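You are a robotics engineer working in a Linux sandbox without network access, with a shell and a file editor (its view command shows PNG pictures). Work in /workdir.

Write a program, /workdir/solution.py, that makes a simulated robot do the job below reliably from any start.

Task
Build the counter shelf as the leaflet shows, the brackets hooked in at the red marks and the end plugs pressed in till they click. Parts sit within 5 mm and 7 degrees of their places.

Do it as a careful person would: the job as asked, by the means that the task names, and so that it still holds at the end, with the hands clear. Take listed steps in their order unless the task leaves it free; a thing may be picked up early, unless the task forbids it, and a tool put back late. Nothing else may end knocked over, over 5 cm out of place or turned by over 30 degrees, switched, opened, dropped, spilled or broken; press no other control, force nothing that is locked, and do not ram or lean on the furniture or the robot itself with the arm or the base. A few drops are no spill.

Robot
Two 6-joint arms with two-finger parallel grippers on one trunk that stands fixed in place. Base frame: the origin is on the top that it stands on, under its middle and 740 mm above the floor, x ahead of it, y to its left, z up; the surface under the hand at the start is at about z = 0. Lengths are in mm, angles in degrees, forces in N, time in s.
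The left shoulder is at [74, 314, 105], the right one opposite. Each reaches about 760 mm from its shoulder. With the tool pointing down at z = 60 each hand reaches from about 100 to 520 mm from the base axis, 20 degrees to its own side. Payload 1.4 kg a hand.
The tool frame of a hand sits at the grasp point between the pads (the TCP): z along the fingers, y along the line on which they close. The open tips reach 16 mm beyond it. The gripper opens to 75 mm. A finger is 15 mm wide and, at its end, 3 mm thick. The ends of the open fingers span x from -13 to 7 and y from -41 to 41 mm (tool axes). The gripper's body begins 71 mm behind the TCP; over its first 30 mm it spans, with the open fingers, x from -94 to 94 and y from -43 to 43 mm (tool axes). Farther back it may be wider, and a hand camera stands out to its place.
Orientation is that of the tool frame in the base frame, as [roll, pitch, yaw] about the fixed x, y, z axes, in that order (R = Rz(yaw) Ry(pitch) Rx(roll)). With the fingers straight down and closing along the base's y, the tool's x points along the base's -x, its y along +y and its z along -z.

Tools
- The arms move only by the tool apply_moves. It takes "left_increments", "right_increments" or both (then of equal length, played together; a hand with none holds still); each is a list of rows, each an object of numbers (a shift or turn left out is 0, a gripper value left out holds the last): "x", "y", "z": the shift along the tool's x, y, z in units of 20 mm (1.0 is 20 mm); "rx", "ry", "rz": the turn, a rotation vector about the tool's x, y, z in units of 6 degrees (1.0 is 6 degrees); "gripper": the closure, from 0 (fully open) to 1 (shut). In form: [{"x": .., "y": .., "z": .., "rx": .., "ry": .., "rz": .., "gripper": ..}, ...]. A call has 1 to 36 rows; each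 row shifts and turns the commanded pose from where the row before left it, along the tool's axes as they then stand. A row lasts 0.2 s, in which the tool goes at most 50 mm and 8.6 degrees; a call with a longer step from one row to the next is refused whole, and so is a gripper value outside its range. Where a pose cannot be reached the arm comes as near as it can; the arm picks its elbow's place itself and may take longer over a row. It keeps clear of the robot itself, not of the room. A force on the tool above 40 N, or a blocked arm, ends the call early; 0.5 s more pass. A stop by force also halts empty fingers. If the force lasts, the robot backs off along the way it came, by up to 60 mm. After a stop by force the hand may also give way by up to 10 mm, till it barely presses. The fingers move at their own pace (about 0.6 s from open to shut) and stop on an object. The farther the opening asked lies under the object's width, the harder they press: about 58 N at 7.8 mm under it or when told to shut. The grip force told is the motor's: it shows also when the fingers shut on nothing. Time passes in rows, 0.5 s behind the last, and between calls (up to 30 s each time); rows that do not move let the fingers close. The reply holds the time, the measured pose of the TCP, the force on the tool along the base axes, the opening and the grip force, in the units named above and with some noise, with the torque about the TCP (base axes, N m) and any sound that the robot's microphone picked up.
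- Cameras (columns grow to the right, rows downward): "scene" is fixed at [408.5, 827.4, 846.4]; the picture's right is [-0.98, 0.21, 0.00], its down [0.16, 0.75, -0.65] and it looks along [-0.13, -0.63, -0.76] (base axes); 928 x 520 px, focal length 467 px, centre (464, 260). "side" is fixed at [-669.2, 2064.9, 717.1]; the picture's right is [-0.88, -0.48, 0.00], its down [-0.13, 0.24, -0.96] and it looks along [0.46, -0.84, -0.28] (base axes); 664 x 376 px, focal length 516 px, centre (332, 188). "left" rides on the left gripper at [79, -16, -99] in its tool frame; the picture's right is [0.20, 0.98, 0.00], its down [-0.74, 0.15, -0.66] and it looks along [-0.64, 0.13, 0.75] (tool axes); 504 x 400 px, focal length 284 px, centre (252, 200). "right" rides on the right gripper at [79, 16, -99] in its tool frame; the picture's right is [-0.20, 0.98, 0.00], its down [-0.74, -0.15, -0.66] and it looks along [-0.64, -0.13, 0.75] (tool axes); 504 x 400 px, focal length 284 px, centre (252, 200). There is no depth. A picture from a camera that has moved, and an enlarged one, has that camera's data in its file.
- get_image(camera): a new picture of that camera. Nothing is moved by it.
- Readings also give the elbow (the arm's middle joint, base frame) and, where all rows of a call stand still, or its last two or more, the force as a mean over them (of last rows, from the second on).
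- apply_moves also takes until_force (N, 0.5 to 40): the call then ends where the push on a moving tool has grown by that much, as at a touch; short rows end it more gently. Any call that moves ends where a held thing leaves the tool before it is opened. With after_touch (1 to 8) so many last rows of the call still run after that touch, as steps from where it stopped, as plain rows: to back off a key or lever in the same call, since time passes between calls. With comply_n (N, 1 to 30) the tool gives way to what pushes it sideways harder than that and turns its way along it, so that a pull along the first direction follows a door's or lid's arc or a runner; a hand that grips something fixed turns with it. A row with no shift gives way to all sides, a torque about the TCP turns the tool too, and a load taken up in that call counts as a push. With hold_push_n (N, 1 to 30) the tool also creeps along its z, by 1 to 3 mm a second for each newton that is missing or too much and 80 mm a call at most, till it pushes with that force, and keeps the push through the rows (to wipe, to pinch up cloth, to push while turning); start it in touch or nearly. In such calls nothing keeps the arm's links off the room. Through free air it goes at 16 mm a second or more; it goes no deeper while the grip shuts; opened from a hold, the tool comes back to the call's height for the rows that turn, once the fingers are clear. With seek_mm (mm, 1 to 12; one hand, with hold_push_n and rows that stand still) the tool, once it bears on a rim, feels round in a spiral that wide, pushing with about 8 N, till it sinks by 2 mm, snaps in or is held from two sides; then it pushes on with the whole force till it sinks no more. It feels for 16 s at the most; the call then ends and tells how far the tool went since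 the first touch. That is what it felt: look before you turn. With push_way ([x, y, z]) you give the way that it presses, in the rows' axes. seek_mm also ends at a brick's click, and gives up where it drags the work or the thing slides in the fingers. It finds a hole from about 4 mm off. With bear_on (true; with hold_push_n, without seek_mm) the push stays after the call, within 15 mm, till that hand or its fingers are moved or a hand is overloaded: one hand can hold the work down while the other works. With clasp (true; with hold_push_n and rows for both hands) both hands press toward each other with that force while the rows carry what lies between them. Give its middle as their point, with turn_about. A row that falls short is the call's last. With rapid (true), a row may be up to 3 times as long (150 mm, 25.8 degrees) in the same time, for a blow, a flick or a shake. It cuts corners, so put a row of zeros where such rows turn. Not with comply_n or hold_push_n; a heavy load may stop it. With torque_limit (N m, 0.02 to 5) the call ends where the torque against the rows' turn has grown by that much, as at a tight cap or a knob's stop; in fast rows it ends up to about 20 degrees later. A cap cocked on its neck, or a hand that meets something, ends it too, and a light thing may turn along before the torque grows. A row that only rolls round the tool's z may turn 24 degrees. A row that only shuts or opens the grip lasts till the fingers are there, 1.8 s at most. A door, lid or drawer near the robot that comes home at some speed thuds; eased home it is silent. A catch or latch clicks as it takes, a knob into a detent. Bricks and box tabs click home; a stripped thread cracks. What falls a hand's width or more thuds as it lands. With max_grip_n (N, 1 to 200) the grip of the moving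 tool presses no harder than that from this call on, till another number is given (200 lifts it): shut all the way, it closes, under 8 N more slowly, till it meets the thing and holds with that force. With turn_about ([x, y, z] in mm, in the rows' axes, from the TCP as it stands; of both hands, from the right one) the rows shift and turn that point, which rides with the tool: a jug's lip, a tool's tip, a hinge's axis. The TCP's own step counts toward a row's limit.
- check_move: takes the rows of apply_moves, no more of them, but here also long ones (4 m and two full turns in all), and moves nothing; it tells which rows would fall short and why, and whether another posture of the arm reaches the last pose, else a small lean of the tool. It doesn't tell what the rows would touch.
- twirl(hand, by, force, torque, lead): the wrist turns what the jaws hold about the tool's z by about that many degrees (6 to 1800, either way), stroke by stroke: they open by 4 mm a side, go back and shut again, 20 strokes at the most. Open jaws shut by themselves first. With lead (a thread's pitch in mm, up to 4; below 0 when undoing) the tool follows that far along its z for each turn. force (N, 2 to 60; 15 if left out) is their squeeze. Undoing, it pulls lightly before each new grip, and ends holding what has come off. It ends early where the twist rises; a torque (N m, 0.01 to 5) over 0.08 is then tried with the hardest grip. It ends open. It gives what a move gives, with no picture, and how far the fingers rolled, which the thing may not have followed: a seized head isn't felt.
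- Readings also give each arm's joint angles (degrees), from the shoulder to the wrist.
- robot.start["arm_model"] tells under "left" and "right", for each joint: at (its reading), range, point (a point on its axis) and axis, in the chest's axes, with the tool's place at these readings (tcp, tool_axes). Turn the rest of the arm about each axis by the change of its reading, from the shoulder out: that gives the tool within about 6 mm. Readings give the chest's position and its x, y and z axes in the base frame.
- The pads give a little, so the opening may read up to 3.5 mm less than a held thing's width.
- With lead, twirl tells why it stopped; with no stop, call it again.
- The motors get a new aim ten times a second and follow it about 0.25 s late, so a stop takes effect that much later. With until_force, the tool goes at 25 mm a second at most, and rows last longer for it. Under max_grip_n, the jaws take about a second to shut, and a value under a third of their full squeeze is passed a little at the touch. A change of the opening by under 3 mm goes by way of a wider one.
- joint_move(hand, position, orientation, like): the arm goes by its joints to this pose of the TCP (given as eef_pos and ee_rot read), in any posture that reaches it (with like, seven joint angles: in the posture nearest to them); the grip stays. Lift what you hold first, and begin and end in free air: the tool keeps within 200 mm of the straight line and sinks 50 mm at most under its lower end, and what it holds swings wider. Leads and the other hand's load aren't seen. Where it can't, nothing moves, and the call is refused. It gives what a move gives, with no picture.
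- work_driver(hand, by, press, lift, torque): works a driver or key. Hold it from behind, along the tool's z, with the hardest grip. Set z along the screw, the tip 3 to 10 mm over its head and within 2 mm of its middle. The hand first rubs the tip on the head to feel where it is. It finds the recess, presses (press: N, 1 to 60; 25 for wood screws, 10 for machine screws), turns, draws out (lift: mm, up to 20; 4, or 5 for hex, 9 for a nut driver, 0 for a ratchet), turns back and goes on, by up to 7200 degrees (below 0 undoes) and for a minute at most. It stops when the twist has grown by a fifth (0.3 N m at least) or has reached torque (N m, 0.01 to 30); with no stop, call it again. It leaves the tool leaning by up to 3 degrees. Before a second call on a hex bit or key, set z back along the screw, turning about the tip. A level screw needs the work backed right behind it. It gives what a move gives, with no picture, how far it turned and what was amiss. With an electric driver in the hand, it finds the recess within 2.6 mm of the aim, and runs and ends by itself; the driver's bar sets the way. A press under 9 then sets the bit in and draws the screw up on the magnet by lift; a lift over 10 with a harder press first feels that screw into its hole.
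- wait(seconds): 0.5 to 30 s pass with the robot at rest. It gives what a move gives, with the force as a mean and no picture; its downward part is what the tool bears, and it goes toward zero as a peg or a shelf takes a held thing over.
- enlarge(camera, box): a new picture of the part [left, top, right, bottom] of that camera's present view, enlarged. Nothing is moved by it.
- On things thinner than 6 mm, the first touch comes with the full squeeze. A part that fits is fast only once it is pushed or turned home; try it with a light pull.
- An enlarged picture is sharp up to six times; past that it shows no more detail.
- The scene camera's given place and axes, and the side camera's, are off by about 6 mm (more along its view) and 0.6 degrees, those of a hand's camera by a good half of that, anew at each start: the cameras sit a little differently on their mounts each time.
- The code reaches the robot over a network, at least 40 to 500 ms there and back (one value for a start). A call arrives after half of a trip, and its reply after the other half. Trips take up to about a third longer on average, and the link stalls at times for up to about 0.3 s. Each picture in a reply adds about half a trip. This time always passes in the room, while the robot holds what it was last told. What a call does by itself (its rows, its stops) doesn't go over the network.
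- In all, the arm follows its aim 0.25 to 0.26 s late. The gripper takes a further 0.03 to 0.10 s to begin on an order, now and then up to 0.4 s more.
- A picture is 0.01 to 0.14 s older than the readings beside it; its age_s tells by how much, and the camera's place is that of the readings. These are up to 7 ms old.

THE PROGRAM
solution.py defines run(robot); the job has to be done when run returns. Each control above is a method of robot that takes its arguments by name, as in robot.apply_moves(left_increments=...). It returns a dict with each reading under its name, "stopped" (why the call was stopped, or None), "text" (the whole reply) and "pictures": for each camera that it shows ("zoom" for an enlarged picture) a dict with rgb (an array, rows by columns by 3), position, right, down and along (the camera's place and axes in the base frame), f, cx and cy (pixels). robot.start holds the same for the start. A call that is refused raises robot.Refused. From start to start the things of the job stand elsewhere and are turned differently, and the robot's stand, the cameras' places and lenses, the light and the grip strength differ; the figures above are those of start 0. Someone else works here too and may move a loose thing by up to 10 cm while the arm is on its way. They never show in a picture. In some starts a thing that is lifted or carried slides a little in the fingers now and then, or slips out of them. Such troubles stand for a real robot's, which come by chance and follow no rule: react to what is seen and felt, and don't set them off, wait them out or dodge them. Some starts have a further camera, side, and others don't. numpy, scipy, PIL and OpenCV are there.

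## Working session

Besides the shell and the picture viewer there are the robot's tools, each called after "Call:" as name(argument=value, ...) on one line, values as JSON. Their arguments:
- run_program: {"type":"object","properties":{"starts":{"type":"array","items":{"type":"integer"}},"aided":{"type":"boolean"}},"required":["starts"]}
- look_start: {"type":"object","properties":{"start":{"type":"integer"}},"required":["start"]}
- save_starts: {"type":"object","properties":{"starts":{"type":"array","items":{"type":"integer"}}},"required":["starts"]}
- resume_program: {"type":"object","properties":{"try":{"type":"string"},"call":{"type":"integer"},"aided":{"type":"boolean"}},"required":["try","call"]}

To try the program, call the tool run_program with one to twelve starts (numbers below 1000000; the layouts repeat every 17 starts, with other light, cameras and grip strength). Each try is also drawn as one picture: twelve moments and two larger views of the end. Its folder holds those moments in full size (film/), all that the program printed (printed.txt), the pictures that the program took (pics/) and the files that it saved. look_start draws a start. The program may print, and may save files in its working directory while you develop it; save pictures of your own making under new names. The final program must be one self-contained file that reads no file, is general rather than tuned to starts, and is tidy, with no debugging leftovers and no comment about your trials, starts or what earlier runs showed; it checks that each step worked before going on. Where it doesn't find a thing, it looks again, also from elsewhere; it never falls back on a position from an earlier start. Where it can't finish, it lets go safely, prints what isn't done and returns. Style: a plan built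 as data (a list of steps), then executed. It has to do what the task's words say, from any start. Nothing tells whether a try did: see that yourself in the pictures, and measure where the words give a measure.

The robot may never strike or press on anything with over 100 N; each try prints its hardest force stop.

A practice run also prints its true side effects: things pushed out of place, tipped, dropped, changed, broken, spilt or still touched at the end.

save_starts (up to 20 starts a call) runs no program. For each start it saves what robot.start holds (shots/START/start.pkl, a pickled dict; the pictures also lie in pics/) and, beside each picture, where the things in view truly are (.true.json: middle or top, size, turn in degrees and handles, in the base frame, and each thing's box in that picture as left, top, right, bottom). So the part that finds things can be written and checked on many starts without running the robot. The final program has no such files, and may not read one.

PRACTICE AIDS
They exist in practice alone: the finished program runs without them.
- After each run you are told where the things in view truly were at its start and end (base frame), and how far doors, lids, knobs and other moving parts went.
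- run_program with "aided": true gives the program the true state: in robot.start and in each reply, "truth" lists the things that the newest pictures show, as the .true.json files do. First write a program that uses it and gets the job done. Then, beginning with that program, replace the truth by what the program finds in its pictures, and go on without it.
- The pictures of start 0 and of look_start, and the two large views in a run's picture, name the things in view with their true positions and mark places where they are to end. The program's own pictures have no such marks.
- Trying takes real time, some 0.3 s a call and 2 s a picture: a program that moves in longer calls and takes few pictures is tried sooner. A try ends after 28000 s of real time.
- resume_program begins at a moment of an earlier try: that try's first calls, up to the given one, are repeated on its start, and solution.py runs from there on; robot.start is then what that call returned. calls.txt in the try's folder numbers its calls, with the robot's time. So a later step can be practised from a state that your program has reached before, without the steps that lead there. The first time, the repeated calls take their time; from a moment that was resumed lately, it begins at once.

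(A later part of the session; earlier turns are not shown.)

```bash
cd /workdir; mkdir -p dev; cat > dev/zero.py <<'E'
import pickle,numpy as np
from scipy.spatial.transform import Rotation as Ro
np.set_printoptions(precision=3,suppress=True)
for s in [0,1,15,5]:
  st=pickle.load(open(f'shots/{s}/start.pkl','rb'))
  for h in ['left','right']:
    m=st['arm_model'][h]
    P=np.array(m['point']);A=np.array(m['axis']);t=np.array(m['tcp']);R=np.array(m['tool_axes'])
    R=R.T
    q0=np.array([0,0,0,90,0,90,0]); d=q0-np.array(m['at'])
    for i in range(7):
        if i==2: continue
        Q=Ro.from_rotvec(A[i]/np.linalg.norm(A[i])*np.radians(d[i])).as_matrix()
        for j in range(i+1,7):
            P[j]=P[i]+Q@(P[j]-P[i]);A[j]=Q@A[j]
        t=P[i]+Q@(t-P[i]);R=Q@R
    print(s,h,P.round(1).tolist(),A.round(3).tolist(),t,R.round(3).tolist())
E
python3 dev/zero.py
```

```text
0 left [[60.0, 300.0, -40.9], [79.9, 300.0, -0.0], [79.9, 300.0, -0.0], [80.0, 300.0, 264.0], [325.0, 300.0, 324.0], [399.0, 300.0, 363.6], [434.3, 300.0, 324.1]] [[0.0, 0.0, -1.0], [0.0, 1.0, 0.0], [0.0, 0.0, 0.0], [0.0, 1.0, 0.0], [0.0, 1.0, 0.0], [0.0, 0.0, 1.0], [-1.0, 0.0, 0.0]] [565.239 299.938 280.072] [[-0.0, 0.0, 1.0], [0.0, 1.0, -0.0], [-1.0, 0.0, -0.0]]
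0 right [[60.0, -300.0, -40.9], [80.0, -300.0, 0.0], [80.0, -300.0, 0.0], [80.0, -300.0, 264.0], [325.0, -299.9, 324.0], [399.0, -299.9, 363.5], [434.3, -299.9, 324.1]] [[0.0, 0.0, 1.0], [-0.0, 1.0, 0.0], [0.0, 0.0, 0.0], [-0.0, 1.0, 0.0], [-0.0, 1.0, 0.0], [-0.0, -0.0, -1.0], [1.0, -0.0, -0.0]] [ 565.222 -299.99   280.097] [[0.0, -0.0, 1.0], [-0.0, 1.0, -0.0], [-1.0, -0.0, -0.0]]
1 left [[60.0, 300.0, -40.9], [80.0, 300.0, 0.0], [80.0, 300.0, 0.0], [80.0, 300.0, 264.0], [325.0, 300.0, 324.0], [399.0, 300.0, 363.4], [434.3, 300.0, 324.0]] [[0.0, 0.0, -1.0], [0.0, 1.0, 0.0], [0.0, 0.0, 0.0], [0.0, 1.0, -0.0], [0.0, 1.0, -0.0], [-0.0, 0.0, 1.0], [-1.0, -0.0, -0.0]] [565.285 299.981 279.931] [[-0.0, 0.0, 1.0], [-0.0, 1.0, 0.0], [-1.0, 0.0, 0.0]]
1 right [[60.0, -300.0, -40.9], [80.0, -299.9, 0.0], [80.0, -299.9, 0.0], [80.0, -299.9, 264.0], [325.0, -300.0, 324.0], [399.0, -300.0, 363.5], [434.3, -299.9, 323.9]] [[0.0, 0.0, 1.0], [-0.0, 1.0, 0.0], [0.0, 0.0, 0.0], [-0.0, 1.0, 0.0], [-0.0, 1.0, 0.0], [-0.0, -0.0, -1.0], [1.0, 0.0, -0.0]] [ 565.3   -299.992  279.924] [[0.0, -0.0, 1.0], [-0.0, 1.0, 0.0], [-1.0, -0.0, -0.0]]
15 left [[60.0, 300.0, -40.9], [80.0, 300.0, 0.0], [80.0, 300.0, 0.0], [80.0, 299.9, 264.1], [325.0, 299.9, 324.0], [399.0, 300.0, 363.5], [434.3, 300.0, 324.0]] [[0.0, 0.0, -1.0], [0.0, 1.0, 0.0], [0.0, 0.0, 0.0], [0.0, 1.0, 0.0], [0.0, 1.0, -0.0], [0.0, -0.0, 1.0], [-1.0, 0.0, 0.0]] [565.281 299.966 279.983] [[-0.0, 0.0, 1.0], [-0.0, 1.0, -0.0], [-1.0, 0.0, -0.0]]
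15 right [[60.0, -300.0, -40.9], [80.0, -300.0, 0.0], [80.0, -300.0, 0.0], [80.0, -299.9, 264.1], [325.0, -300.0, 324.1], [399.0, -300.0, 363.6], [434.3, -300.0, 324.1]] [[0.0, 0.0, 1.0], [-0.0, 1.0, 0.0], [0.0, 0.0, 0.0], [-0.0, 1.0, 0.0], [-0.0, 1.0, 0.0], [-0.0, 0.0, -1.0], [1.0, 0.0, -0.0]] [ 565.292 -299.897  280.092] [[-0.0, -0.0, 1.0], [0.0, 1.0, 0.0], [-1.0, 0.0, -0.0]]
5 left [[60.0, 300.0, -40.9], [80.0, 300.0, -0.0], [80.0, 300.0, -0.0], [80.0, 299.9, 264.1], [324.9, 299.9, 324.1], [398.9, 300.0, 363.7], [434.2, 300.0, 324.2]] [[0.0, 0.0, -1.0], [0.0, 1.0, 0.0], [0.0, 0.0, 0.0], [0.0, 1.0, 0.0], [0.0, 1.0, 0.0], [-0.0, 0.0, 1.0], [-1.0, -0.0, -0.0]] [565.265 300.049 280.154] [[0.0, -0.0, 1.0], [-0.0, 1.0, 0.0], [-1.0, -0.0, 0.0]]
5 right [[60.0, -300.0, -40.9], [80.0, -300.0, 0.0], [80.0, -300.0, 0.0], [80.0, -299.9, 264.0], [325.0, -300.0, 324.1], [399.1, -300.0, 363.6], [434.3, -300.0, 324.0]] [[0.0, 0.0, 1.0], [0.0, 1.0, 0.0], [0.0, 0.0, 0.0], [0.0, 1.0, 0.0], [0.0, 1.0, 0.0], [0.0, -0.0, -1.0], [1.0, -0.0, 0.0]] [ 565.338 -300.025  280.056] [[0.0, 0.0, 1.0], [0.0, 1.0, -0.0], [-1.0, 0.0, 0.0]]
```

```bash
cd /workdir; cat > dev/kin.py <<'E'
import numpy as np
from scipy.spatial.transform import Rotation as Ro
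np.set_printoptions(precision=2,suppress=True,linewidth=160)
def rot(v): return Ro.from_rotvec(np.radians(v)).as_matrix()
def Rz(a): return rot([0,0,a])
def Ry(a): return rot([0,a,0])
def Rx(a): return rot([a,0,0])
def pose(R=None,p=(0,0,0)):
    T=np.eye(4)
    if R is not None: T[:3,:3]=R
    T[:3,3]=p
    return T
def inv(T):
    return pose(T[:3,:3].T,-T[:3,:3].T@T[:3,3])
def rv(R): return np.degrees(Ro.from_matrix(R).as_rotvec())
def unit(v): v=np.asarray(v,float); return v/np.linalg.norm(v)
def frame(z,y,p=(0,0,0)):
    z=unit(z); y=np.asarray(y,float); y=unit(y-z*(y@z)); return pose(np.c_[np.cross(y,z),y,z],p)
def reading(r,h): return pose(Ro.from_euler('xyz',r[h+'_ee_rot'],degrees=True).as_matrix(),r[h+'_eef_pos'])
SIDE={'left':1,'right':-1}
LO=np.array([-148,-88,2,-88,-88,-118.]);HI=np.array([173,118,175,88,88,118.])
# q: base yaw (ccw), shoulder, elbow, wrist pitch, wrist yaw (ccw, 0 = straight), roll
def fk(h,q,all=False):
    T=pose(Rz(q[0]),(60,300*SIDE[h],105.1)); L=[T]
    T=T@pose(Ry(q[1]),(20,0,0)); L.append(T)
    T=T@pose(Ry(q[2]-90),(0,0,264)); L.append(T)
    T=T@pose(Ry(q[3]),(245,0,60)); L.append(T)
    T=T@pose(Rz(q[4]),(74,0,0)); L.append(T)
    T=T@pose(Rx(q[5])); L.append(T)
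    T=T@pose(Ry(90),(166.3,0,-44)); L.append(T)
    return L if all else T
def qread(r,h):
    a=r[h+'_joint angles']; s=SIDE[h]
    return np.array([-s*a[0],a[1],a[3],a[4],s*(a[5]-90),-s*a[6]])
def qlike(h,q):
    s=SIDE[h]; return [float(x) for x in (-s*q[0],q[1],0,q[2],q[3],90+s*q[4],-s*q[5])]
def ik(h,T):
    R=T[:3,:3]; W=T[:3,3]-166.3*R[:,2]-44*R[:,0]-np.array([60,300*SIDE[h],105.1])
    a=np.degrees(np.arctan2(W[1],W[0])); r=np.hypot(W[0],W[1])-20
    M=Rz(-a)@R@Ry(-90)
    yaw=np.degrees(np.arcsin(np.clip(M[1,0],-1,1))); pit=np.degrees(np.arctan2(-M[2,0],M[0,0])); roll=np.degrees(np.arctan2(-M[1,2],M[1,1]))
    u=r-74*np.cos(np.radians(pit)); w=W[2]+74*np.sin(np.radians(pit))
    l2=np.hypot(245,60); c=(u*u+w*w-264**2-l2**2)/(2*264*l2)
    if abs(c)>1: return None
    e=np.arccos(c); sh=np.degrees(np.arctan2(u,w)-np.arctan2(l2*np.sin(e),264+l2*np.cos(e)))
    el=np.degrees(e+np.arctan2(60,245))
    wp=(pit+90-sh-el+180)%360-180
    return np.array([a,sh,el,wp,yaw,roll])
def margin(q):
    if q is None: return -99
    lo=LO.copy();hi=HI.copy();lo[0]=-148;hi[0]=148
    return float(np.minimum(q-lo,hi-q).min())
def lookat(h,eye,target,down):
    """tool pose that puts the hand camera at eye looking at target"""
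    s=SIDE[h]
    C=frame([-0.64,0.13*s,0.75],[-0.74,0.15*s,-0.66],[79,-16*s,-99])
    return frame(np.array(target,float)-eye,down,eye)@inv(C)
class Arm:
    def __init__(s,robot,h,r=None):
        s.robot=robot;s.h=h;s.r=r or robot.start;s.cmd=reading(s.r,h)
    def rows(s,Ts,grip=None):
        out=[];c=s.cmd
        for T in Ts:
            D=inv(c)@T; v=rv(D[:3,:3])/6; p=D[:3,3]/20
            row=dict(zip(('x','y','z','rx','ry','rz'),map(float,(*p,*v))))
            if grip is not None: row['gripper']=grip
            out.append(row);c=T
        return out
    def line(s,T,mm=30,deg=7,A=None):
        A=s.cmd if A is None else A
        v=rv(A[:3,:3].T@T[:3,:3]);d=T[:3,3]-A[:3,3]
        n=max(1,int(np.ceil(max(np.linalg.norm(d)/mm,np.linalg.norm(v)/deg))))
        return [pose(A[:3,:3]@rot(v*k/n),A[:3,3]+d*k/n) for k in range(1,n+1)]
    def jline(s,T):
        q0=ik(s.h,s.cmd);q1=ik(s.h,T);n=max(1,int(np.abs(q1-q0).max()/8))
        while True:
            Ts=[fk(s.h,q0+(q1-q0)*k/n) for k in range(n+1)]
            if all(np.linalg.norm(a[:3,3]-b[:3,3])<40 and np.linalg.norm(rv(a[:3,:3].T@b[:3,:3]))<8 for a,b in zip(Ts,Ts[1:])): return Ts[1:]
            n+=1
    def play(s,Ts,grip=None,**kw):
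        for i in range(0,len(Ts),36):
            s.r=s.robot.apply_moves(**{s.h+'_increments':s.rows(Ts[i:i+36],grip)},**kw); s.cmd=Ts[i:i+36][-1]
            if s.r['stopped']: print('STOP',s.r['stopped']); break
        return s.r
    def show(s,tag=''):
        M=reading(s.r,s.h)
        print(tag,s.h,'t',s.r['clock'],'cmd',s.cmd[:3,3],'err',M[:3,3]-s.cmd[:3,3],rv(M[:3,:3]@s.cmd[:3,:3].T),'dq',qread(s.r,s.h)-ik(s.h,s.cmd),'F',s.r[s.h+'_ft_force'],'gap',s.r[s.h+'_finger_gap'])
if __name__=='__main__':
    import pickle
    for s in [0,1,15]:
        st=pickle.load(open(f'/workdir/shots/{s}/start.pkl','rb'))
        for h in SIDE:
            T=reading(st,h);q=qread(st,h);print(q,ik(h,T),fk(h,q)[:3,3]-T[:3,3])
    for h in SIDE:
      for eye in [(250,100,330),(280,120,300),(300,120,250)]:
        T=lookat(h,np.array(eye)*[1,SIDE[h],1],[510,20,133],[0,0,1]);print(h,T[:3,3],ik(h,T))
E
python3 dev/kin.py
```

```text
[ 44.6   5.3 100.5  75.5   0.3  43.6] [ 44.67   5.31 100.53  75.51   0.32  43.56] [ 0.41 -0.1   0.14]
[ 0.6 24.8 73.8 81.1  1.   1.1] [ 0.59 24.88 73.77 81.12  1.    1.09] [-0.04  0.1   0.36]
[-0.6 24.4 76.2 78.9 -1.  -0.9] [-0.59 24.37 76.21 78.9  -0.99 -0.79] [ 0.06 -0.14 -0.11]
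[ 0.7 25.5 73.9 81.1  1.1  1.2] [ 0.61 25.5  73.87 81.11  1.11  1.11] [-0.1   0.56 -0.1 ]
[-0.5 24.9 76.1 78.9 -1.  -1.2] [-0.54 25.01 75.96 78.91 -1.   -1.14] [-0.52  0.21  0.07]
[-59.    2.5 102.9  73.8   0.2 -58.3] [-58.98   2.56 102.9   73.85   0.16 -58.28] [ 0.12 -0.18  0.2 ]
left [346.39  70.29 251.74] None
left [375.23  78.54 225.77] [-36.43  30.38  40.7   94.     3.37  -1.02]
left [401.18  71.77 188.89] [-35.54  22.72  62.75  72.59   3.79   2.13]
right [343.25 -56.91 254.2 ] None
right [370.7  -64.74 229.16] [38.55 29.22 41.91 91.86 -2.11 -4.57]
right [394.81 -56.73 192.5 ] [37.46 21.33 64.3  70.33 -1.53 -8.02]
```

```bash
cd /workdir; cat > solution.py <<'E'
import sys; sys.path.insert(0,'/workdir/dev')
from kin import *
import time
def run(robot):
    L=Arm(robot,'left');R=Arm(robot,'right')
    t=time.time()
    for i in range(2):
        r=robot.apply_moves(left_increments=[{}]);L.r=r;L.show('zero')
    print(r['text'],list(r),list(r.get('pictures',{})),time.time()-t)
    T=R.cmd.copy();T[2,3]=165;R.play(R.line(T));R.show('up')
    R.play(R.jline(fk('right',[-30,0,60,80,0,0])));R.show('away')
    T=L.cmd.copy();T[2,3]=165;L.play(L.line(T));L.show('up')
    T=fk('left',[0,0,60,80,0,0]);L.play(L.jline(T));L.show('back');print(time.time()-t)
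    T=lookat('left',np.array([230,110,290]),[500,20,110],[0,0,1]);print(T,ik('left',T))
    L.play(L.jline(T));L.show('look')
    for i in range(2):
        r=robot.apply_moves(left_increments=[{}]);L.r=r;L.show('zero')
    t=time.time();r=robot.get_image(camera='left');print(time.time()-t)
    for box in [(0,0,252,200),(252,0,504,200),(126,100,378,300)]:
        t=time.time();r=robot.enlarge(camera='left',box=list(box));print(time.time()-t)
        print(r['text'], {k:(v if k!='rgb' else v.shape) for k,v in r['pictures']['zoom'].items()})
    L.play(L.jline(fk('left',[0,0,60,80,0,0])));L.show('back')
    for box in [(360,0,640,280),(380,0,500,110),(460,30,580,140),(360,90,480,200),(440,110,560,220),(520,60,640,170),(500,170,620,280)]:
        t=time.time();r=robot.enlarge(camera='scene',box=list(box));print(time.time()-t)
        print({k:(v if k!='rgb' else v.shape) for k,v in r['pictures']['zoom'].items()})
E
```

```text
(no output)
```

Call:
run_program(starts=[3])

```text
start 3: the program ran to its end; ended at 16 s after 21 calls; force stops 0; side effects: none; picture: runs/004_start3/film.png
truly, at the start (base frame, mm): shelf plinth middle [303.0, 22.0, 35.0], turned -93.0 degrees; slotted upright middle [381.0, 280.0, 28.0], turned -90.0 degrees; hook bracket middle [313.0, 333.0, 35.0], turned -90.0 degrees; hook bracket middle [468.0, 333.0, 35.0], turned -90.0 degrees; shelf board middle [381.0, 440.0, 56.0], turned -180.0 degrees; front rail middle [401.0, 383.0, 24.0], turned 0.0 degrees; slotted upright middle [386.0, -245.0, 28.0], turned -92.0 degrees; hook bracket middle [316.0, -296.0, 35.0], turned -92.0 degrees; hook bracket middle [449.0, -288.0, 32.0], turned 82.0 degrees; shelf board middle [380.0, -405.0, 56.0], turned -2.0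 degrees; front rail middle [354.0, -467.0, 6.0], turned 171.0 degrees; end plug middle [246.0, 387.0, 20.0], turned -90.0 degrees; end plug middle [276.0, -335.0, 20.0], turned -22.0 degrees; shelf parts tray middle [383.0, -323.0, 21.0], turned -92.0 degrees; shelf parts tray middle [381.0, 358.0, 21.0], turned -90.0 degrees; counter shelf leaflet middle [511.0, 20.0, 133.0], turned -90.0 degrees
truly, at the end (base frame, mm): shelf plinth middle [303.0, 22.0, 35.0], turned -93.0 degrees; slotted upright middle [381.0, 280.0, 28.0], turned -90.0 degrees; hook bracket middle [313.0, 333.0, 35.0], turned -90.0 degrees; hook bracket middle [468.0, 333.0, 35.0], turned -90.0 degrees; shelf board middle [381.0, 440.0, 56.0], turned -180.0 degrees; front rail middle [401.0, 383.0, 24.0], turned 0.0 degrees; slotted upright middle [386.0, -245.0, 28.0], turned -92.0 degrees; hook bracket middle [316.0, -296.0, 35.0], turned -92.0 degrees; hook bracket middle [449.0, -288.0, 32.0], turned 82.0 degrees; shelf board middle [380.0, -405.0, 56.0], turned -2.0 degrees; front rail middle [354.0, -467.0, 6.0], turned 171.0 degrees; end plug middle [246.0, 387.0, 20.0], turned -90.0 degrees; end plug middle [276.0, -335.0, 20.0], turned -22.0 degrees; shelf parts tray middle [381.0, 358.0, 21.0], turned -90.0 degrees; shelf parts tray middle [383.0, -323.0, 21.0], turned -92.0 degrees; counter shelf leaflet middle [511.0, 20.0, 133.0], turned -90.0 degrees
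y of its own {'position': array([229.4, 110.5, 279.9]), 'right': array([ 0.33,  0.94, -0.02]), 'down': array([ 0.49, -0.15,  0.86]), 'along': array([ 0.81, -0.29, -0.51]), 'f': 567.4, 'cx': 0.0, 'cy': 400.0, 'age_s': 0.036, 'rgb': (400, 504, 3)}
0.542142391204834
2.00 times; it has an f, cx and cy of its own {'position': array([229.4, 110.5, 279.8]), 'right': array([ 0.33,  0.94, -0.02]), 'down': array([ 0.49, -0.15,  0.86]), 'along': array([ 0.81, -0.29, -0.51]), 'f': 567.4, 'cx': 252.0, 'cy': 200.0, 'age_s': 0.045, 'rgb': (400, 504, 3)}
back left t 14.7 cmd [382.93 300.   331.2 ] err [ -4.23   0.6  -21.6 ] [0.53 3.2  1.23] dq [-0.5 -1.3  5.9 -1.4  1.4 -1. ] F [-0.1, 0.5, -0.8] gap 75.0
1.4187941551208496
{'position': array([-227.7, -608.2,  768.8]), 'right': array([ 0.66, -0.75,  0.  ]), 'down': array([-0.52, -0.45, -0.73]), 'along': array([ 0.55,  0.48, -0.69]), 'f': 1274.8, 'cx': 397.1, 'cy': 482.9, 'age_s': 0.101, 'rgb': (520, 928, 3)}
1.3031909465789795
{'position': array([-227.7, -608.2,  768.8]), 'right': array([ 0.66, -0.75,  0.  ]), 'down': array([-0.52, -0.45, -0.73]), 'along': array([ 0.55,  0.48, -0.69]), 'f': 3245.1, 'cx': 577.5, 'cy': 1229.1, 'age_s': 0.083, 'rgb': (520, 928, 3)}
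1.2214508056640625
{'position': array([-227.7, -608.2,  768.8]), 'right': array([ 0.66, -0.75,  0.  ]), 'down': array([-0.52, -0.45, -0.73]), 'along': array([ 0.55,  0.48, -0.69]), 'f': 3245.1, 'cx': 199.3, 'cy': 1087.3, 'age_s': 0.066, 'rgb': (520, 928, 3)}
1.2350656986236572
{'position': array([-227.7, -608.2,  768.8]), 'right': array([ 0.66, -0.75,  0.  ]), 'down': array([-0.52, -0.45, -0.73]), 'along': array([ 0.55,  0.48, -0.69]), 'f': 3245.1, 'cx': 672.0, 'cy': 803.6, 'age_s': 0.048, 'rgb': (520, 928, 3)}
1.143491506576538
{'position': array([-227.7, -608.2,  768.8]), 'right': array([ 0.66, -0.75,  0.  ]), 'down': array([-0.52, -0.45, -0.73]), 'along': array([ 0.55,  0.48, -0.69]), 'f': 3245.1, 'cx': 293.8, 'cy': 709.1, 'age_s': 0.067, 'rgb': (520, 928, 3)}
1.09617280960083
{'position': array([-227.7, -608.2,  768.8]), 'right': array([ 0.66, -0.75,  0.  ]), 'down': array([-0.52, -0.45, -0.73]), 'along': array([ 0.55,  0.48, -0.69]), 'f': 3245.1, 'cx': -84.4, 'cy': 945.5, 'age_s': 0.05, 'rgb': (520, 928, 3)}
1.1595823764801025
{'position': array([-227.7, -608.2,  768.8]), 'right': array([ 0.66, -0.75,  0.  ]), 'down': array([-0.52, -0.45, -0.73]), 'along': array([ 0.55,  0.48, -0.69]), 'f': 3245.1, 'cx': 10.2, 'cy': 425.5, 'age_s': 0.089, 'rgb': (520, 928, 3)}
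```

```bash
cd /workdir/runs/004_start3; head -50 printed.txt | cut -c1-330; ls . pics film; cat calls.txt | head -30 | cut -c1-200
```

```text
zero left t 0.8 cmd [399.6 291.4 114.8] err [ 0.1 -0.3  0. ] [0. 0. 0.] dq [-0.07  0.   -0.09  0.01 -0.    0.03] F [-0.7, 0.2, -0.3] gap 75.0
zero left t 1.7 cmd [399.6 291.4 114.8] err [ 0.1 -0.3  0. ] [0. 0. 0.] dq [-0.07  0.   -0.09  0.01 -0.    0.03] F [-0.5, -0.3, 0.0] gap 75.0
clock: 1.7
left_eef_pos: [399.7, 291.1, 114.8]
left_ee_rot: [-178.8, 0.2, -179.7]
left_ft_force: [-0.5, -0.3, 0.0]
left_mean force: [0.01, 0.04, 0.1]
left_torque: [-0.04, 0.0, 0.02]
left_finger_gap: 75.0
left_finger_force: 0.0
left_joint angles: [0.8, 24.8, 0.0, 76.5, 78.4, 88.8, 1.0]
left_elbow: [191.1, 297.9, 345.0]
right_eef_pos: [400.8, -292.5, 122.2]
right_ee_rot: [178.9, -0.2, 179.5]
right_ft_force: [0.2, 0.6, -0.2]
right_mean force: [-0.2, 0.02, -0.13]
right_torque: [0.04, 0.01, 0.02]
right_finger_gap: 75.0
right_finger_force: 0.0
right_joint angles: [0.6, 25.6, 0.0, 73.8, 80.7, 88.9, 1.1]
right_elbow: [194.0, -299.0, 342.8]
left joints allow a turn about the tool's z of: [120.0, -120.0]
chest position: [-0.1, -0.0, 105.0]
chest axes: [[1.0, 0.0, 0.0], [0.0, 1.0, 0.0], [0.0, 0.0, 1.0]] ['stopped', 'text', 'clock', 'left_eef_pos', 'left_ee_rot', 'left_ft_force', 'left_mean force', 'left_torque', 'left_finger_gap', 'left_finger_force', 'left_joint angles', 'left_elbow', 'right_eef_pos', 'right_ee_rot', 'right_ft_force', 'right_mean force', 'right_to
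up right t 2.8 cmd [ 400.6 -292.8  165. ] err [  4.6   0.2 -11.9] [ 0.08 -2.2   0.1 ] dq [ 0.03 -2.    5.27 -5.55  0.1  -0.07] F [-1.0, -1.5, -1.1] gap 75.0
away right t 4.8 cmd [ 339.67 -461.47  331.2 ] err [ -6.37   3.57 -13.5 ] [ 1.07  0.3  -0.36] dq [-0.4 -3.2  6.7 -2.7  0.6  0.5] F [1.0, -1.0, 4.1] gap 75.0
up left t 6.1 cmd [399.6 291.4 165. ] err [ 1.5 -0.2 -8.7] [-0.09 -1.5  -0.  ] dq [-0.07 -1.87  4.46 -4.16 -0.    0.03] F [-1.6, 0.3, -1.2] gap 75.0
back left t 7.8 cmd [382.93 300.   331.2 ] err [-11.33  -6.   -18.3 ] [-1.33  2.5  -0.66] dq [-0.4 -2.9  6.9 -1.5 -1.3 -0.6] F [-1.1, 0.0, -1.1] gap 75.0
8.70536494255066
[[ -0.83   0.49   0.27 330.15]
 [  0.49   0.87  -0.09  76.57]
 [ -0.28   0.06  -0.96 218.23]
 [  0.     0.     0.     1.  ]] [-41.31  17.32  62.06  85.22   6.38 -10.54]
look left t 9.9 cmd [330.15  76.57 218.23] err [ 0.95 -4.87 -6.43] [-2.27 -1.21 -1.22] dq [-0.09 -2.52  5.14 -5.12 -1.18  0.84] F [-1.5, 1.2, -1.4] gap 75.0
zero left t 10.7 cmd [330.15  76.57 218.23] err [ 0.55 -3.77 -6.83] [-1.83 -1.24 -0.9 ] dq [-0.09 -2.52  5.14 -4.92 -0.78  0.54] F [-0.3, 0.7, -0.9] gap 75.0
zero left t 11.6 cmd [330.15  76.57 218.23] err [ 0.55 -3.87 -6.83] [-1.83 -1.24 -0.9 ] dq [-0.09 -2.52  5.14 -4.92 -0.78  0.54] F [-0.8, 1.1, -0.4] gap 75.0
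1.356367588043213
0.6682560443878174
2.00 times; it has an f, cx and cy of its own {'position': array([229.4, 110.5, 279.9]), 'right': array([ 0.33,  0.94, -0.02]), 'down': array([ 0.49, -0.15,  0.86]), 'along': array([ 0.81, -0.29, -0.51]), 'f': 567.4, 'cx': 504.0, 'cy': 400.0, 'age_s': 0.043, 'rgb': (400, 504, 3)}
0.6693370342254639
2.00 times; it has an f, cx and cy of its own {'position': array([229.4, 110.5, 279.9]), 'right': array([ 0.33,  0.94, -0.02]), 'down': array([ 0.49, -0.15,  0.86]), 'along': array([ 0.81, -0.29, -0.51]), 'f': 567.4, 'cx': 0.0, 'cy': 400.0, 'age_s': 0.036, 'rgb': (400, 504, 3)}
0.542142391204834
2.00 times; it has an f, cx and cy of its own {'position': array([229.4, 110.5, 279.8]), 'right': array([ 0.33,  0.94, -0.02]), 'down': array([ 0.49, -0.15,  0.86]), 'along': array([ 0.81, -0.29, -0.51]), 'f': 567.4, 'cx': 252.0, 'cy': 200.0, 'age_s': 0.045, 'rgb': (400, 504, 3)}
back left t 14.7 cmd [382.93 300.   331.2 ] err [ -4.23   0.6  -21.6 ] [0.53 3.2  1.23] dq [-0.5 -1.3  5.9 -1.4  1.4 -1. ] F [-0.1, 0.5, -0.8] gap 75.0
1.4187941551208496
{'position': array([-227.7, -608.2,  768.8]), 'right': array([ 0.66, -0.75,  0.  ]), 'down': array([-0.52, -0.45, -0.73]), 'along': array([ 0.55,  0.48, -0.69]), 'f': 1274.8, 'cx': 397.1, 'cy': 482.9, 'age_s': 0.101, 'rgb': (520, 928, 3)}
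1.3031909465789795
{'position': array([-227.7, -608.2,  768.8]), 'right': array([ 0.66, -0.75,  0.  ]), 'down': array([-0.52, -0.45, -0.73]), 'along': array([ 0.55,  0.48, -0.69]), 'f': 3245.1, 'cx': 577.5, 'cy': 1229.1, 'age_s': 0.083, 'rgb': (520, 928, 3)}
1.2214508056640625
{'position': array([-227.7, -608.2,  768.8]), 'right': array([ 0.66, -0.75,  0.  ]), 'down': array([-0.52, -0.45, -0.73]), 'along': array([ 0.55,  0.48, -0.69]), 'f': 3245.1, 'cx': 199.3, 'cy': 1087.3, 'age_s': 0.066, 'rgb': (520, 928, 3)}
.:
calls.txt
film
film.png
pics
printed.txt
solution.py

film:
00_0s.png
01_0s.png
02_6s.png
03_6s.png
04_6s.png
05_6s.png
06_12s.png
07_12s.png
08_12s.png
09_12s.png
10_16s.png
11_16s.png

pics:
000_left.json
000_left.png
000_right.json
000_right.png
000_scene.json
000_scene.png
000_side.json
000_side.png
012_left.json
012_left.png
013_zoom.json
013_zoom.png
014_zoom.json
014_zoom.png
015_zoom.json
015_zoom.png
017_zoom.json
017_zoom.png
018_zoom.json
018_zoom.png
019_zoom.json
019_zoom.png
020_zoom.json
020_zoom.png
021_zoom.json
021_zoom.png
022_zoom.json
022_zoom.png
023_zoom.json
023_zoom.png
1 0.8 s apply_moves
2 1.7 s apply_moves
3 2.8 s apply_moves
4 4.8 s apply_moves
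5 6.1 s apply_moves
6 7.8 s apply_moves
7 9.9 s apply_moves
8 10.7 s apply_moves
9 11.6 s apply_moves
10 11.8 s get_image
11 12.0 s enlarge
12 12.3 s enlarge
13 12.5 s enlarge
14 14.7 s apply_moves
15 14.9 s enlarge
16 15.1 s enlarge
17 15.4 s enlarge
18 15.6 s enlarge
19 15.8 s enlarge
20 16.1 s enlarge
21 16.3 s enlarge
```

```bash
cd /workdir; cat > dev/mont.py <<'E'
import sys
from PIL import Image, ImageDraw
def mont(out,files,cols=3,rot=0,scale=1.0):
    ims=[Image.open(f).convert('RGB').rotate(rot,expand=True) for f in files]
    ims=[i.resize((int(i.width*scale),int(i.height*scale)),Image.LANCZOS) for i in ims]
    w=max(i.width for i in ims);h=max(i.height for i in ims)
    M=Image.new('RGB',(w*min(cols,len(ims)),h*((len(ims)+cols-1)//cols)))
    for k,(i,f) in enumerate(zip(ims,files)):
        ImageDraw.Draw(i).text((2,2),f.split('/')[-1],fill=(255,255,0))
        M.paste(i,((k%cols)*w,(k//cols)*h))
    M.save(out)
if __name__=='__main__':
    mont('/workdir/v/m.png',sys.argv[4:],int(sys.argv[1]),int(sys.argv[2]),float(sys.argv[3]))
E
cd runs/004_start3/pics; python3 /workdir/dev/mont.py 2 180 1.3 012_left.png 01[345]_zoom.png
```

```text
(no output)
```

View /workdir/v/m.png

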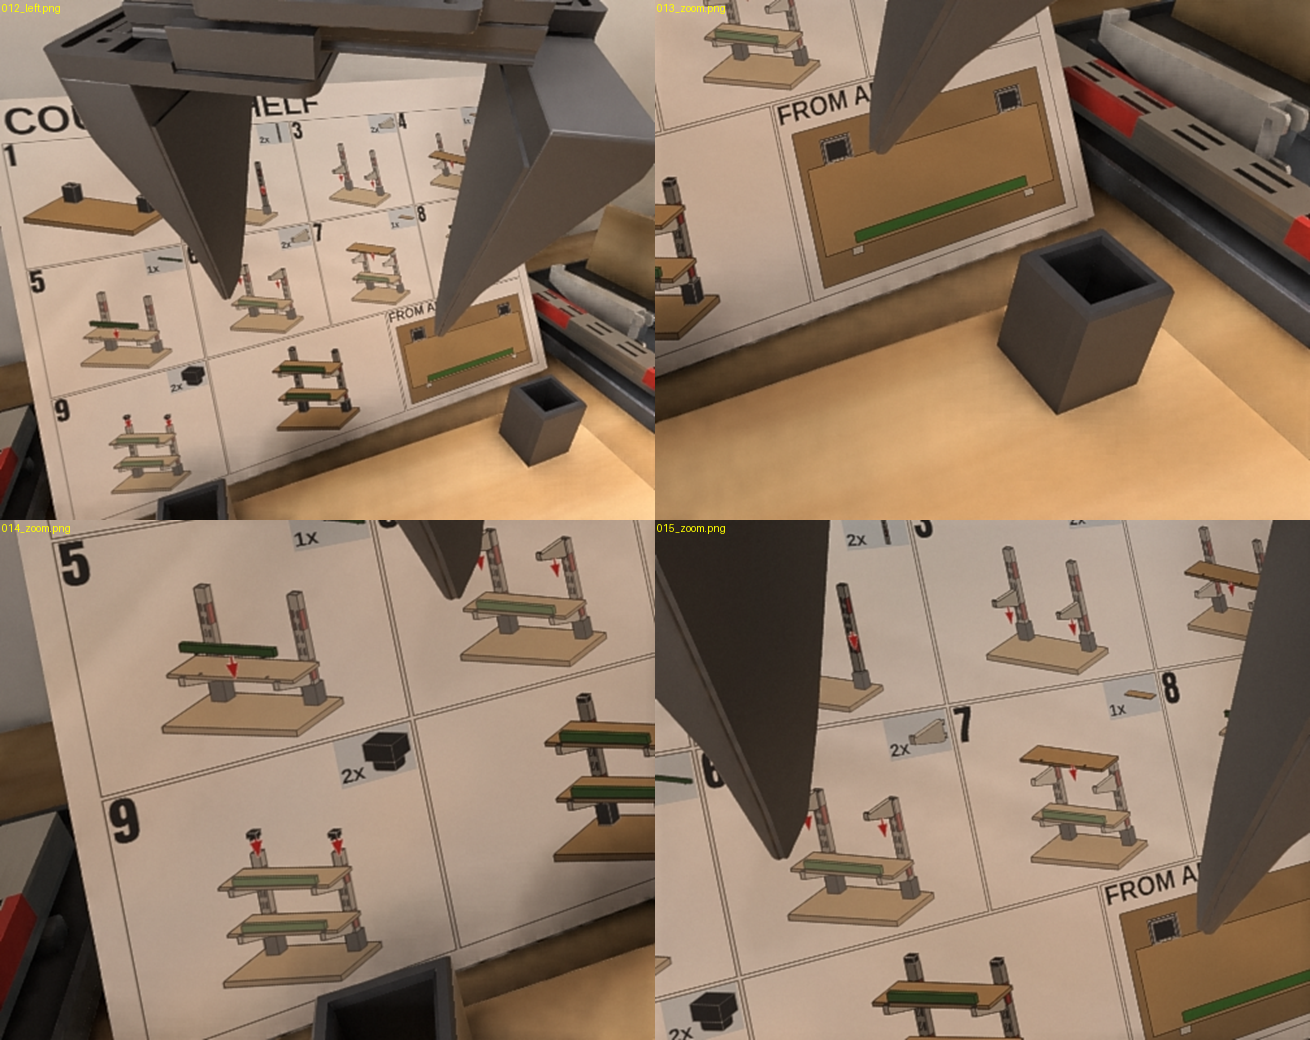

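View /workdir/runs/004_start3/pics/017_zoom.png

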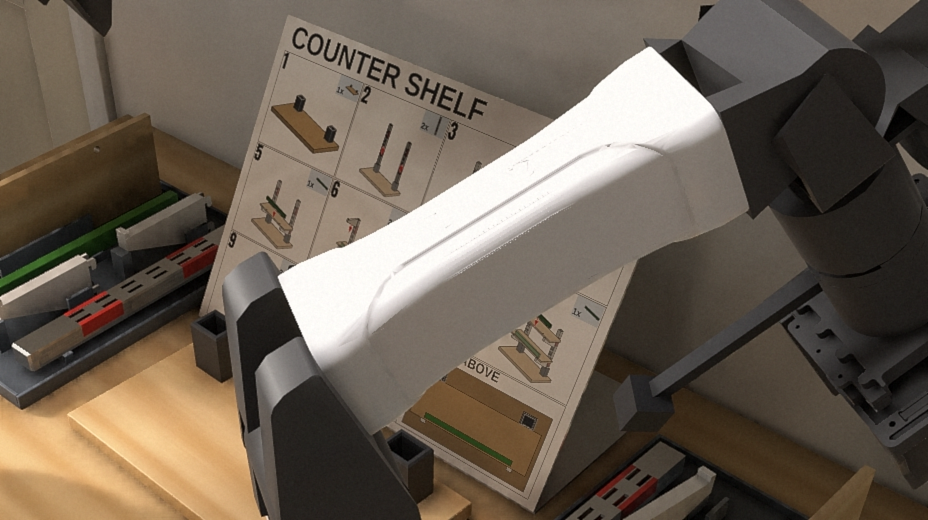

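View /workdir/runs/004_start3/film.png

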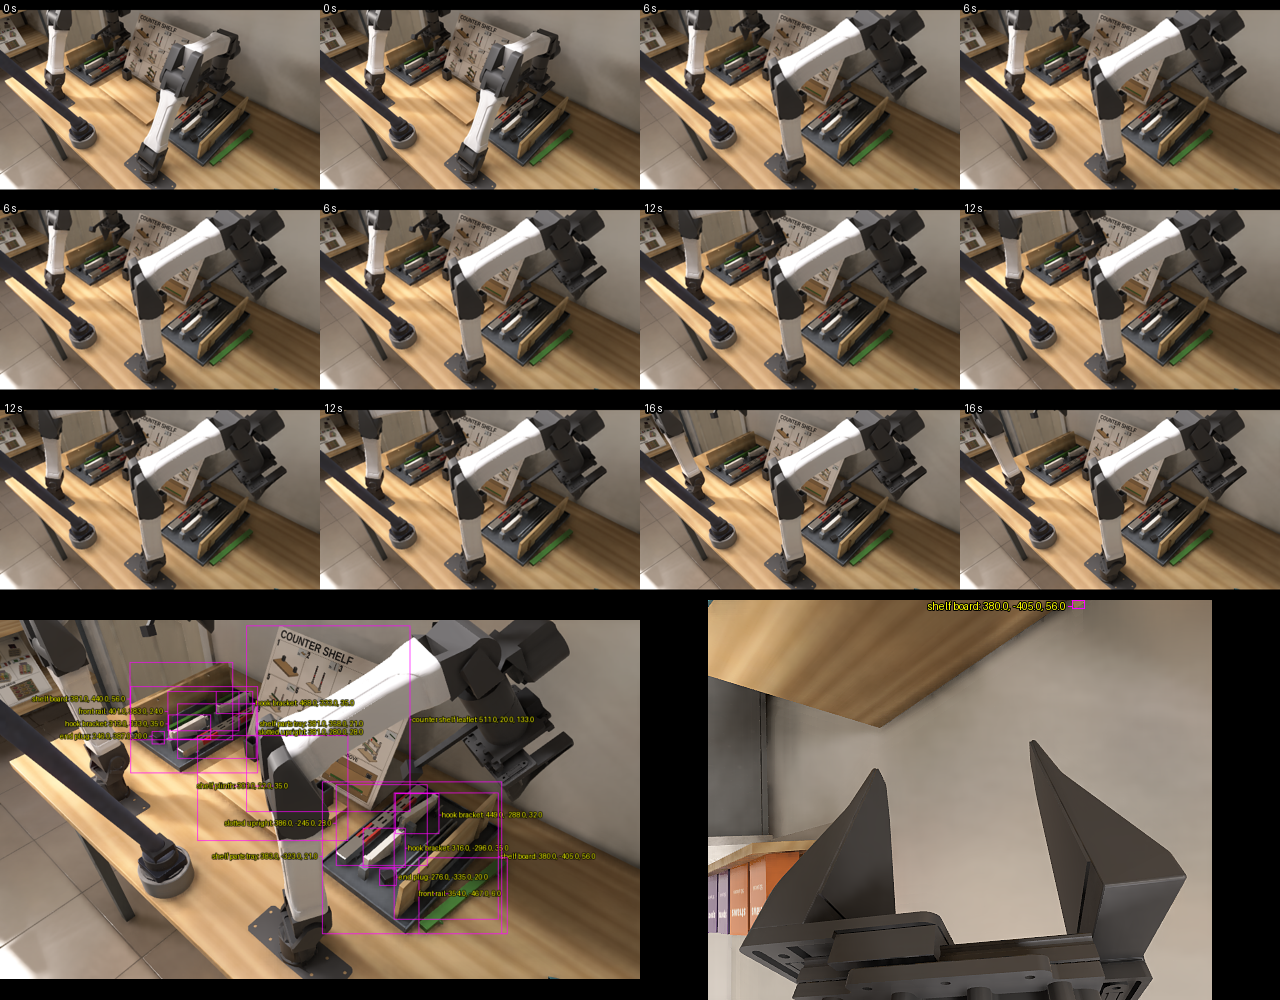

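```bash
cd /workdir; cat shots/1/pics/000_scene.true.json | python3 -c "
import json,sys
for t in json.load(sys.stdin)['things'][:4]: print(t)"; pip list 2>/dev/null; which gcc g++ cc clang; lscpu | grep -E "Model name|Flags" | cut -c1-300
```

```text
{'name': 'shelf plinth', 'centre': [221.0, 68.0, 35.0], 'size': [340.0, 170.0, 69.0], 'yaw': 95.0, 'tilt': 0, 'foot_top_z': [0.0, 69.0], 'box': [456, 212, 624, 364]}
{'name': 'slotted upright', 'centre': [381.0, 330.0, 28.0], 'size': [26.0, 20.0, 280.0], 'yaw': -90.0, 'tilt': 90, 'foot_top_z': [18.0, 38.0], 'box': [320, 288, 453, 388]}
{'name': 'hook bracket', 'centre': [313.0, 383.0, 35.0], 'size': [14.0, 115.0, 54.0], 'yaw': -90.0, 'tilt': 0, 'foot_top_z': [8.0, 62.0], 'box': [363, 351, 423, 399]}
{'name': 'hook bracket', 'centre': [576.0, 446.0, 7.0], 'size': [14.0, 115.0, 54.0], 'yaw': -23.0, 'tilt': 90, 'foot_top_z': [0.0, 14.0], 'box': [224, 302, 290, 357]}which: no gcc in (/usr/local/sbin:/usr/local/bin:/usr/sbin:/usr/bin:/sbin:/bin)
which: no g++ in (/usr/local/sbin:/usr/local/bin:/usr/sbin:/usr/bin:/sbin:/bin)
which: no cc in (/usr/local/sbin:/usr/local/bin:/usr/sbin:/usr/bin:/sbin:/bin)
which: no clang in (/usr/local/sbin:/usr/local/bin:/usr/sbin:/usr/bin:/sbin:/bin)
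bash: lscpu: command not found
```

```bash
cd /workdir; cat > solution.py <<'E'
import sys; sys.path.insert(0,'/workdir/dev')
from kin import *
import time,json
def run(robot):
    L=Arm(robot,'left');R=Arm(robot,'right')
    for A in (L,R):
        T=A.cmd.copy();T[2,3]=165;A.play(A.line(T))
        q=ik(A.h,A.cmd)
        A.play(A.jline(fk(A.h,[q[0],-50,40,80,0,0])));A.show('away')
    r=robot.get_image(camera='scene');p=r['pictures']['scene']
    truth=r['truth']; json.dump(truth,open('truth.json','w'))
    if isinstance(truth,dict): print(list(truth)); truth=truth['things']
    robot.get_image(camera='side')
    k=2
    for t in truth:
        if 'leaflet' in t['name'] or 'shirt' in t['name'] or 'tray' in t['name']: continue
        c=np.array(t['centre']);pts=[c]
        a=np.radians(t['yaw'])
        if 'plinth' in t['name']: pts=[c+Rz(t['yaw'])@[s*120,55,0] for s in (-1,1)]
        elif 'upright' in t['name']: pts=[c+[s*75,0,0] for s in (-1,1)]
        elif 'board' in t['name'] or 'rail' in t['name']: pts=[c+Rz(t['yaw'])@[s*90,0,0] for s in (-1,1)]
        for c in pts:
            d=c-p['position'];u=p['cx']+p['f']*(d@p['right'])/(d@p['along']);v=p['cy']+p['f']*(d@p['down'])/(d@p['along'])
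            u=np.clip(u,78,850);v=np.clip(v,44,476)
            r=robot.enlarge(camera='scene',box=[int(u-77),int(v-43),int(u+77),int(v+43)])
            k+=1;print(k,t['name'],c)
E
```

```text
(no output)
```

Call:
run_program(starts=[3,7], aided=true)

```text
start 3: the program ran to its end; ended at 25 s after 26 calls; force stops 0; side effects: none; picture: runs/005_start3/film.png
truly, at the start (base frame, mm): shelf plinth middle [303.0, 22.0, 35.0], turned -93.0 degrees; slotted upright middle [381.0, 280.0, 28.0], turned -90.0 degrees; hook bracket middle [313.0, 333.0, 35.0], turned -90.0 degrees; hook bracket middle [468.0, 333.0, 35.0], turned -90.0 degrees; shelf board middle [381.0, 440.0, 56.0], turned -180.0 degrees; front rail middle [401.0, 383.0, 24.0], turned 0.0 degrees; slotted upright middle [386.0, -245.0, 28.0], turned -92.0 degrees; hook bracket middle [316.0, -296.0, 35.0], turned -92.0 degrees; hook bracket middle [449.0, -288.0, 32.0], turned 82.0 degrees; shelf board middle [380.0, -405.0, 56.0], turned -2.0 degrees; front rail middle [354.0, -467.0, 6.0], turned 171.0 degrees; end plug middle [246.0, 387.0, 20.0], turned -90.0 degrees; end plug middle [276.0, -335.0, 20.0], turned -22.0 degrees; shelf parts tray middle [383.0, -323.0, 21.0], turned -92.0 degrees; shelf parts tray middle [381.0, 358.0, 21.0], turned -90.0 degrees; counter shelf leaflet middle [511.0, 20.0, 133.0], turned -90.0 degrees
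truly, at the end (base frame, mm): shelf plinth middle [303.0, 22.0, 35.0], turned -93.0 degrees; slotted upright middle [381.0, 280.0, 28.0], turned -90.0 degrees; hook bracket middle [313.0, 333.0, 35.0], turned -90.0 degrees; hook bracket middle [468.0, 333.0, 35.0], turned -90.0 degrees; shelf board middle [381.0, 440.0, 56.0], turned -180.0 degrees; front rail middle [401.0, 383.0, 24.0], turned 0.0 degrees; slotted upright middle [386.0, -245.0, 28.0], turned -92.0 degrees; hook bracket middle [316.0, -296.0, 35.0], turned -92.0 degrees; hook bracket middle [449.0, -288.0, 32.0], turned 82.0 degrees; shelf board middle [380.0, -405.0, 56.0], turned -2.0 degrees; end plug middle [246.0, 387.0, 20.0], turned -90.0 degrees; end plug middle [276.0, -335.0, 20.0], turned -22.0 degrees
away left t 9.9 cmd [ 16.99 300.55 546.5 ] err [-98.99 376.45 132.7 ] [-17.61 -77.63  12.31] dq [-62.57   5.01   8.13  77.76  -1.1   63.3 ] F [0.3, 0.3, -2.7] gap 75.0
away right t 20.2 cmd [  16.99 -300.43  546.5 ] err [-175.09 -317.37  146.4 ] [ 77.45 -58.76 108.62] dq [60.43  5.31  5.73 76.26  1.   63.3 ] F [-0.1, -2.7, 2.3] gap 75.0
3 shelf plinth [364.2  138.96  35.  ]
4 shelf plinth [ 351.64 -100.71   35.  ]
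5 slotted upright [306. 280.  28.]
6 slotted upright [456. 280.  28.]
7 hook bracket [313. 333.  35.]
8 hook bracket [468. 333.  35.]
9 shelf board [471. 440.  56.]
10 shelf board [291. 440.  56.]
11 front rail [311. 383.  24.]
12 front rail [491. 383.  24.]
13 slotted upright [ 311. -245.   28.]
14 slotted upright [ 461. -245.   28.]
15 hook bracket [ 316. -296.   35.]
16 hook bracket [ 449. -288.   32.]
17 shelf board [ 290.05 -401.86   56.  ]
18 shelf board [ 469.95 -408.14   56.  ]
19 end plug [246. 387.  20.]
20 end plug [ 276. -335.   20.]

start 7: the program ran to its end; ended at 27 s after 28 calls; force stops 0; side effects: none; picture: runs/005_start7/film.png
truly, at the start (base frame, mm): shelf plinth middle [296.0, 70.0, 35.0], turned -90.0 degrees; slotted upright middle [381.0, 330.0, 28.0], turned -90.0 degrees; hook bracket middle [313.0, 383.0, 35.0], turned -90.0 degrees; hook bracket middle [468.0, 383.0, 35.0], turned -90.0 degrees; shelf board middle [381.0, 490.0, 56.0], turned -180.0 degrees; front rail middle [401.0, 433.0, 24.0], turned 0.0 degrees; slotted upright middle [379.0, -201.0, 28.0], turned -90.0 degrees; hook bracket middle [353.0, -127.0, 7.0], turned -30.0 degrees; hook bracket middle [466.0, -254.0, 35.0], turned -90.0 degrees; shelf board middle [379.0, -361.0, 56.0], turned 0.0 degrees; front rail middle [399.0, -304.0, 24.0], turned 0.0 degrees; end plug middle [147.0, 396.0, 12.0], turned 160.0 degrees; end plug middle [244.0, -308.0, 20.0], turned -90.0 degrees; shelf parts tray middle [379.0, -279.0, 21.0], turned -90.0 degrees; shelf parts tray middle [381.0, 408.0, 21.0], turned -90.0 degrees; counter shelf leaflet middle [512.0, 70.0, 133.0], turned -90.0 degrees
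truly, at the end (base frame, mm): shelf plinth middle [296.0, 70.0, 35.0], turned -90.0 degrees; slotted upright middle [381.0, 330.0, 28.0], turned -90.0 degrees; hook bracket middle [313.0, 383.0, 35.0], turned -90.0 degrees; hook bracket middle [468.0, 383.0, 35.0], turned -90.0 degrees; shelf board middle [381.0, 490.0, 56.0], turned -180.0 degrees; front rail middle [401.0, 433.0, 24.0], turned 0.0 degrees; slotted upright middle [379.0, -201.0, 28.0], turned -90.0 degrees; hook bracket middle [353.0, -127.0, 7.0], turned -30.0 degrees; hook bracket middle [466.0, -254.0, 35.0], turned -90.0 degrees; shelf board middle [379.0, -361.0, 56.0], turned 0.0 degrees; front rail middle [399.0, -304.0, 24.0], turned 0.0 degrees; end plug middle [147.0, 396.0, 12.0], turned 160.0 degrees; end plug middle [244.0, -308.0, 20.0], turned -90.0 degrees
away left t 9.9 cmd [ 16.99 300.49 546.5 ] err [-91.99 364.61 144.5 ] [-15.43 -76.87  10.78] dq [-62.95   5.21   5.83  77.46  -0.8   63.5 ] F [-1.4, 1.9, 2.9] gap 75.0
away right t 20.5 cmd [  16.99 -300.41  546.5 ] err [-173.69 -316.29  145.5 ] [ 77.59 -58.29 108.35] dq [60.45  5.21  6.13 75.46  1.1  63.3 ] F [-2.2, -2.6, 1.4] gap 75.0
3 shelf plinth [351. 190.  35.]
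4 shelf plinth [351. -50.  35.]
5 slotted upright [306. 330.  28.]
6 slotted upright [456. 330.  28.]
7 hook bracket [313. 383.  35.]
8 hook bracket [468. 383.  35.]
9 shelf board [471. 490.  56.]
10 shelf board [291. 490.  56.]
11 front rail [311. 433.  24.]
12 front rail [491. 433.  24.]
13 slotted upright [ 304. -201.   28.]
14 slotted upright [ 454. -201.   28.]
15 hook bracket [ 353. -127.    7.]
16 hook bracket [ 466. -254.   35.]
17 shelf board [ 289. -361.   56.]
18 shelf board [ 469. -361.   56.]
19 front rail [ 309. -304.   24.]
20 front rail [ 489. -304.   24.]
21 end plug [147. 396.  12.]
22 end plug [ 244. -308.   20.]
```

```bash
cd /workdir/runs/005_start3/pics; ls *zoom.png | tr '\n' ' '; z=($(ls *zoom.png)); python3 /workdir/dev/mont.py 2 0 1 ${z[1]} ${z[10]} ${z[11]} ${z[12]} ${z[13]} ${z[4]}; cp /workdir/v/m.png /workdir/v/m1.png; cd ../../005_start7/pics;  z=($(ls *zoom.png)); python3 /workdir/dev/mont.py 2 0 1 ${z[12]} ${z[2]} ${z[3]} ${z[4]} ${z[7]} ${z[18]}
```

```text
011_zoom.png 012_zoom.png 013_zoom.png 014_zoom.png 015_zoom.png 016_zoom.png 017_zoom.png 018_zoom.png 019_zoom.png 020_zoom.png 021_zoom.png 022_zoom.png 023_zoom.png 024_zoom.png 025_zoom.png 026_zoom.png 027_zoom.png 028_zoom.png 
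```

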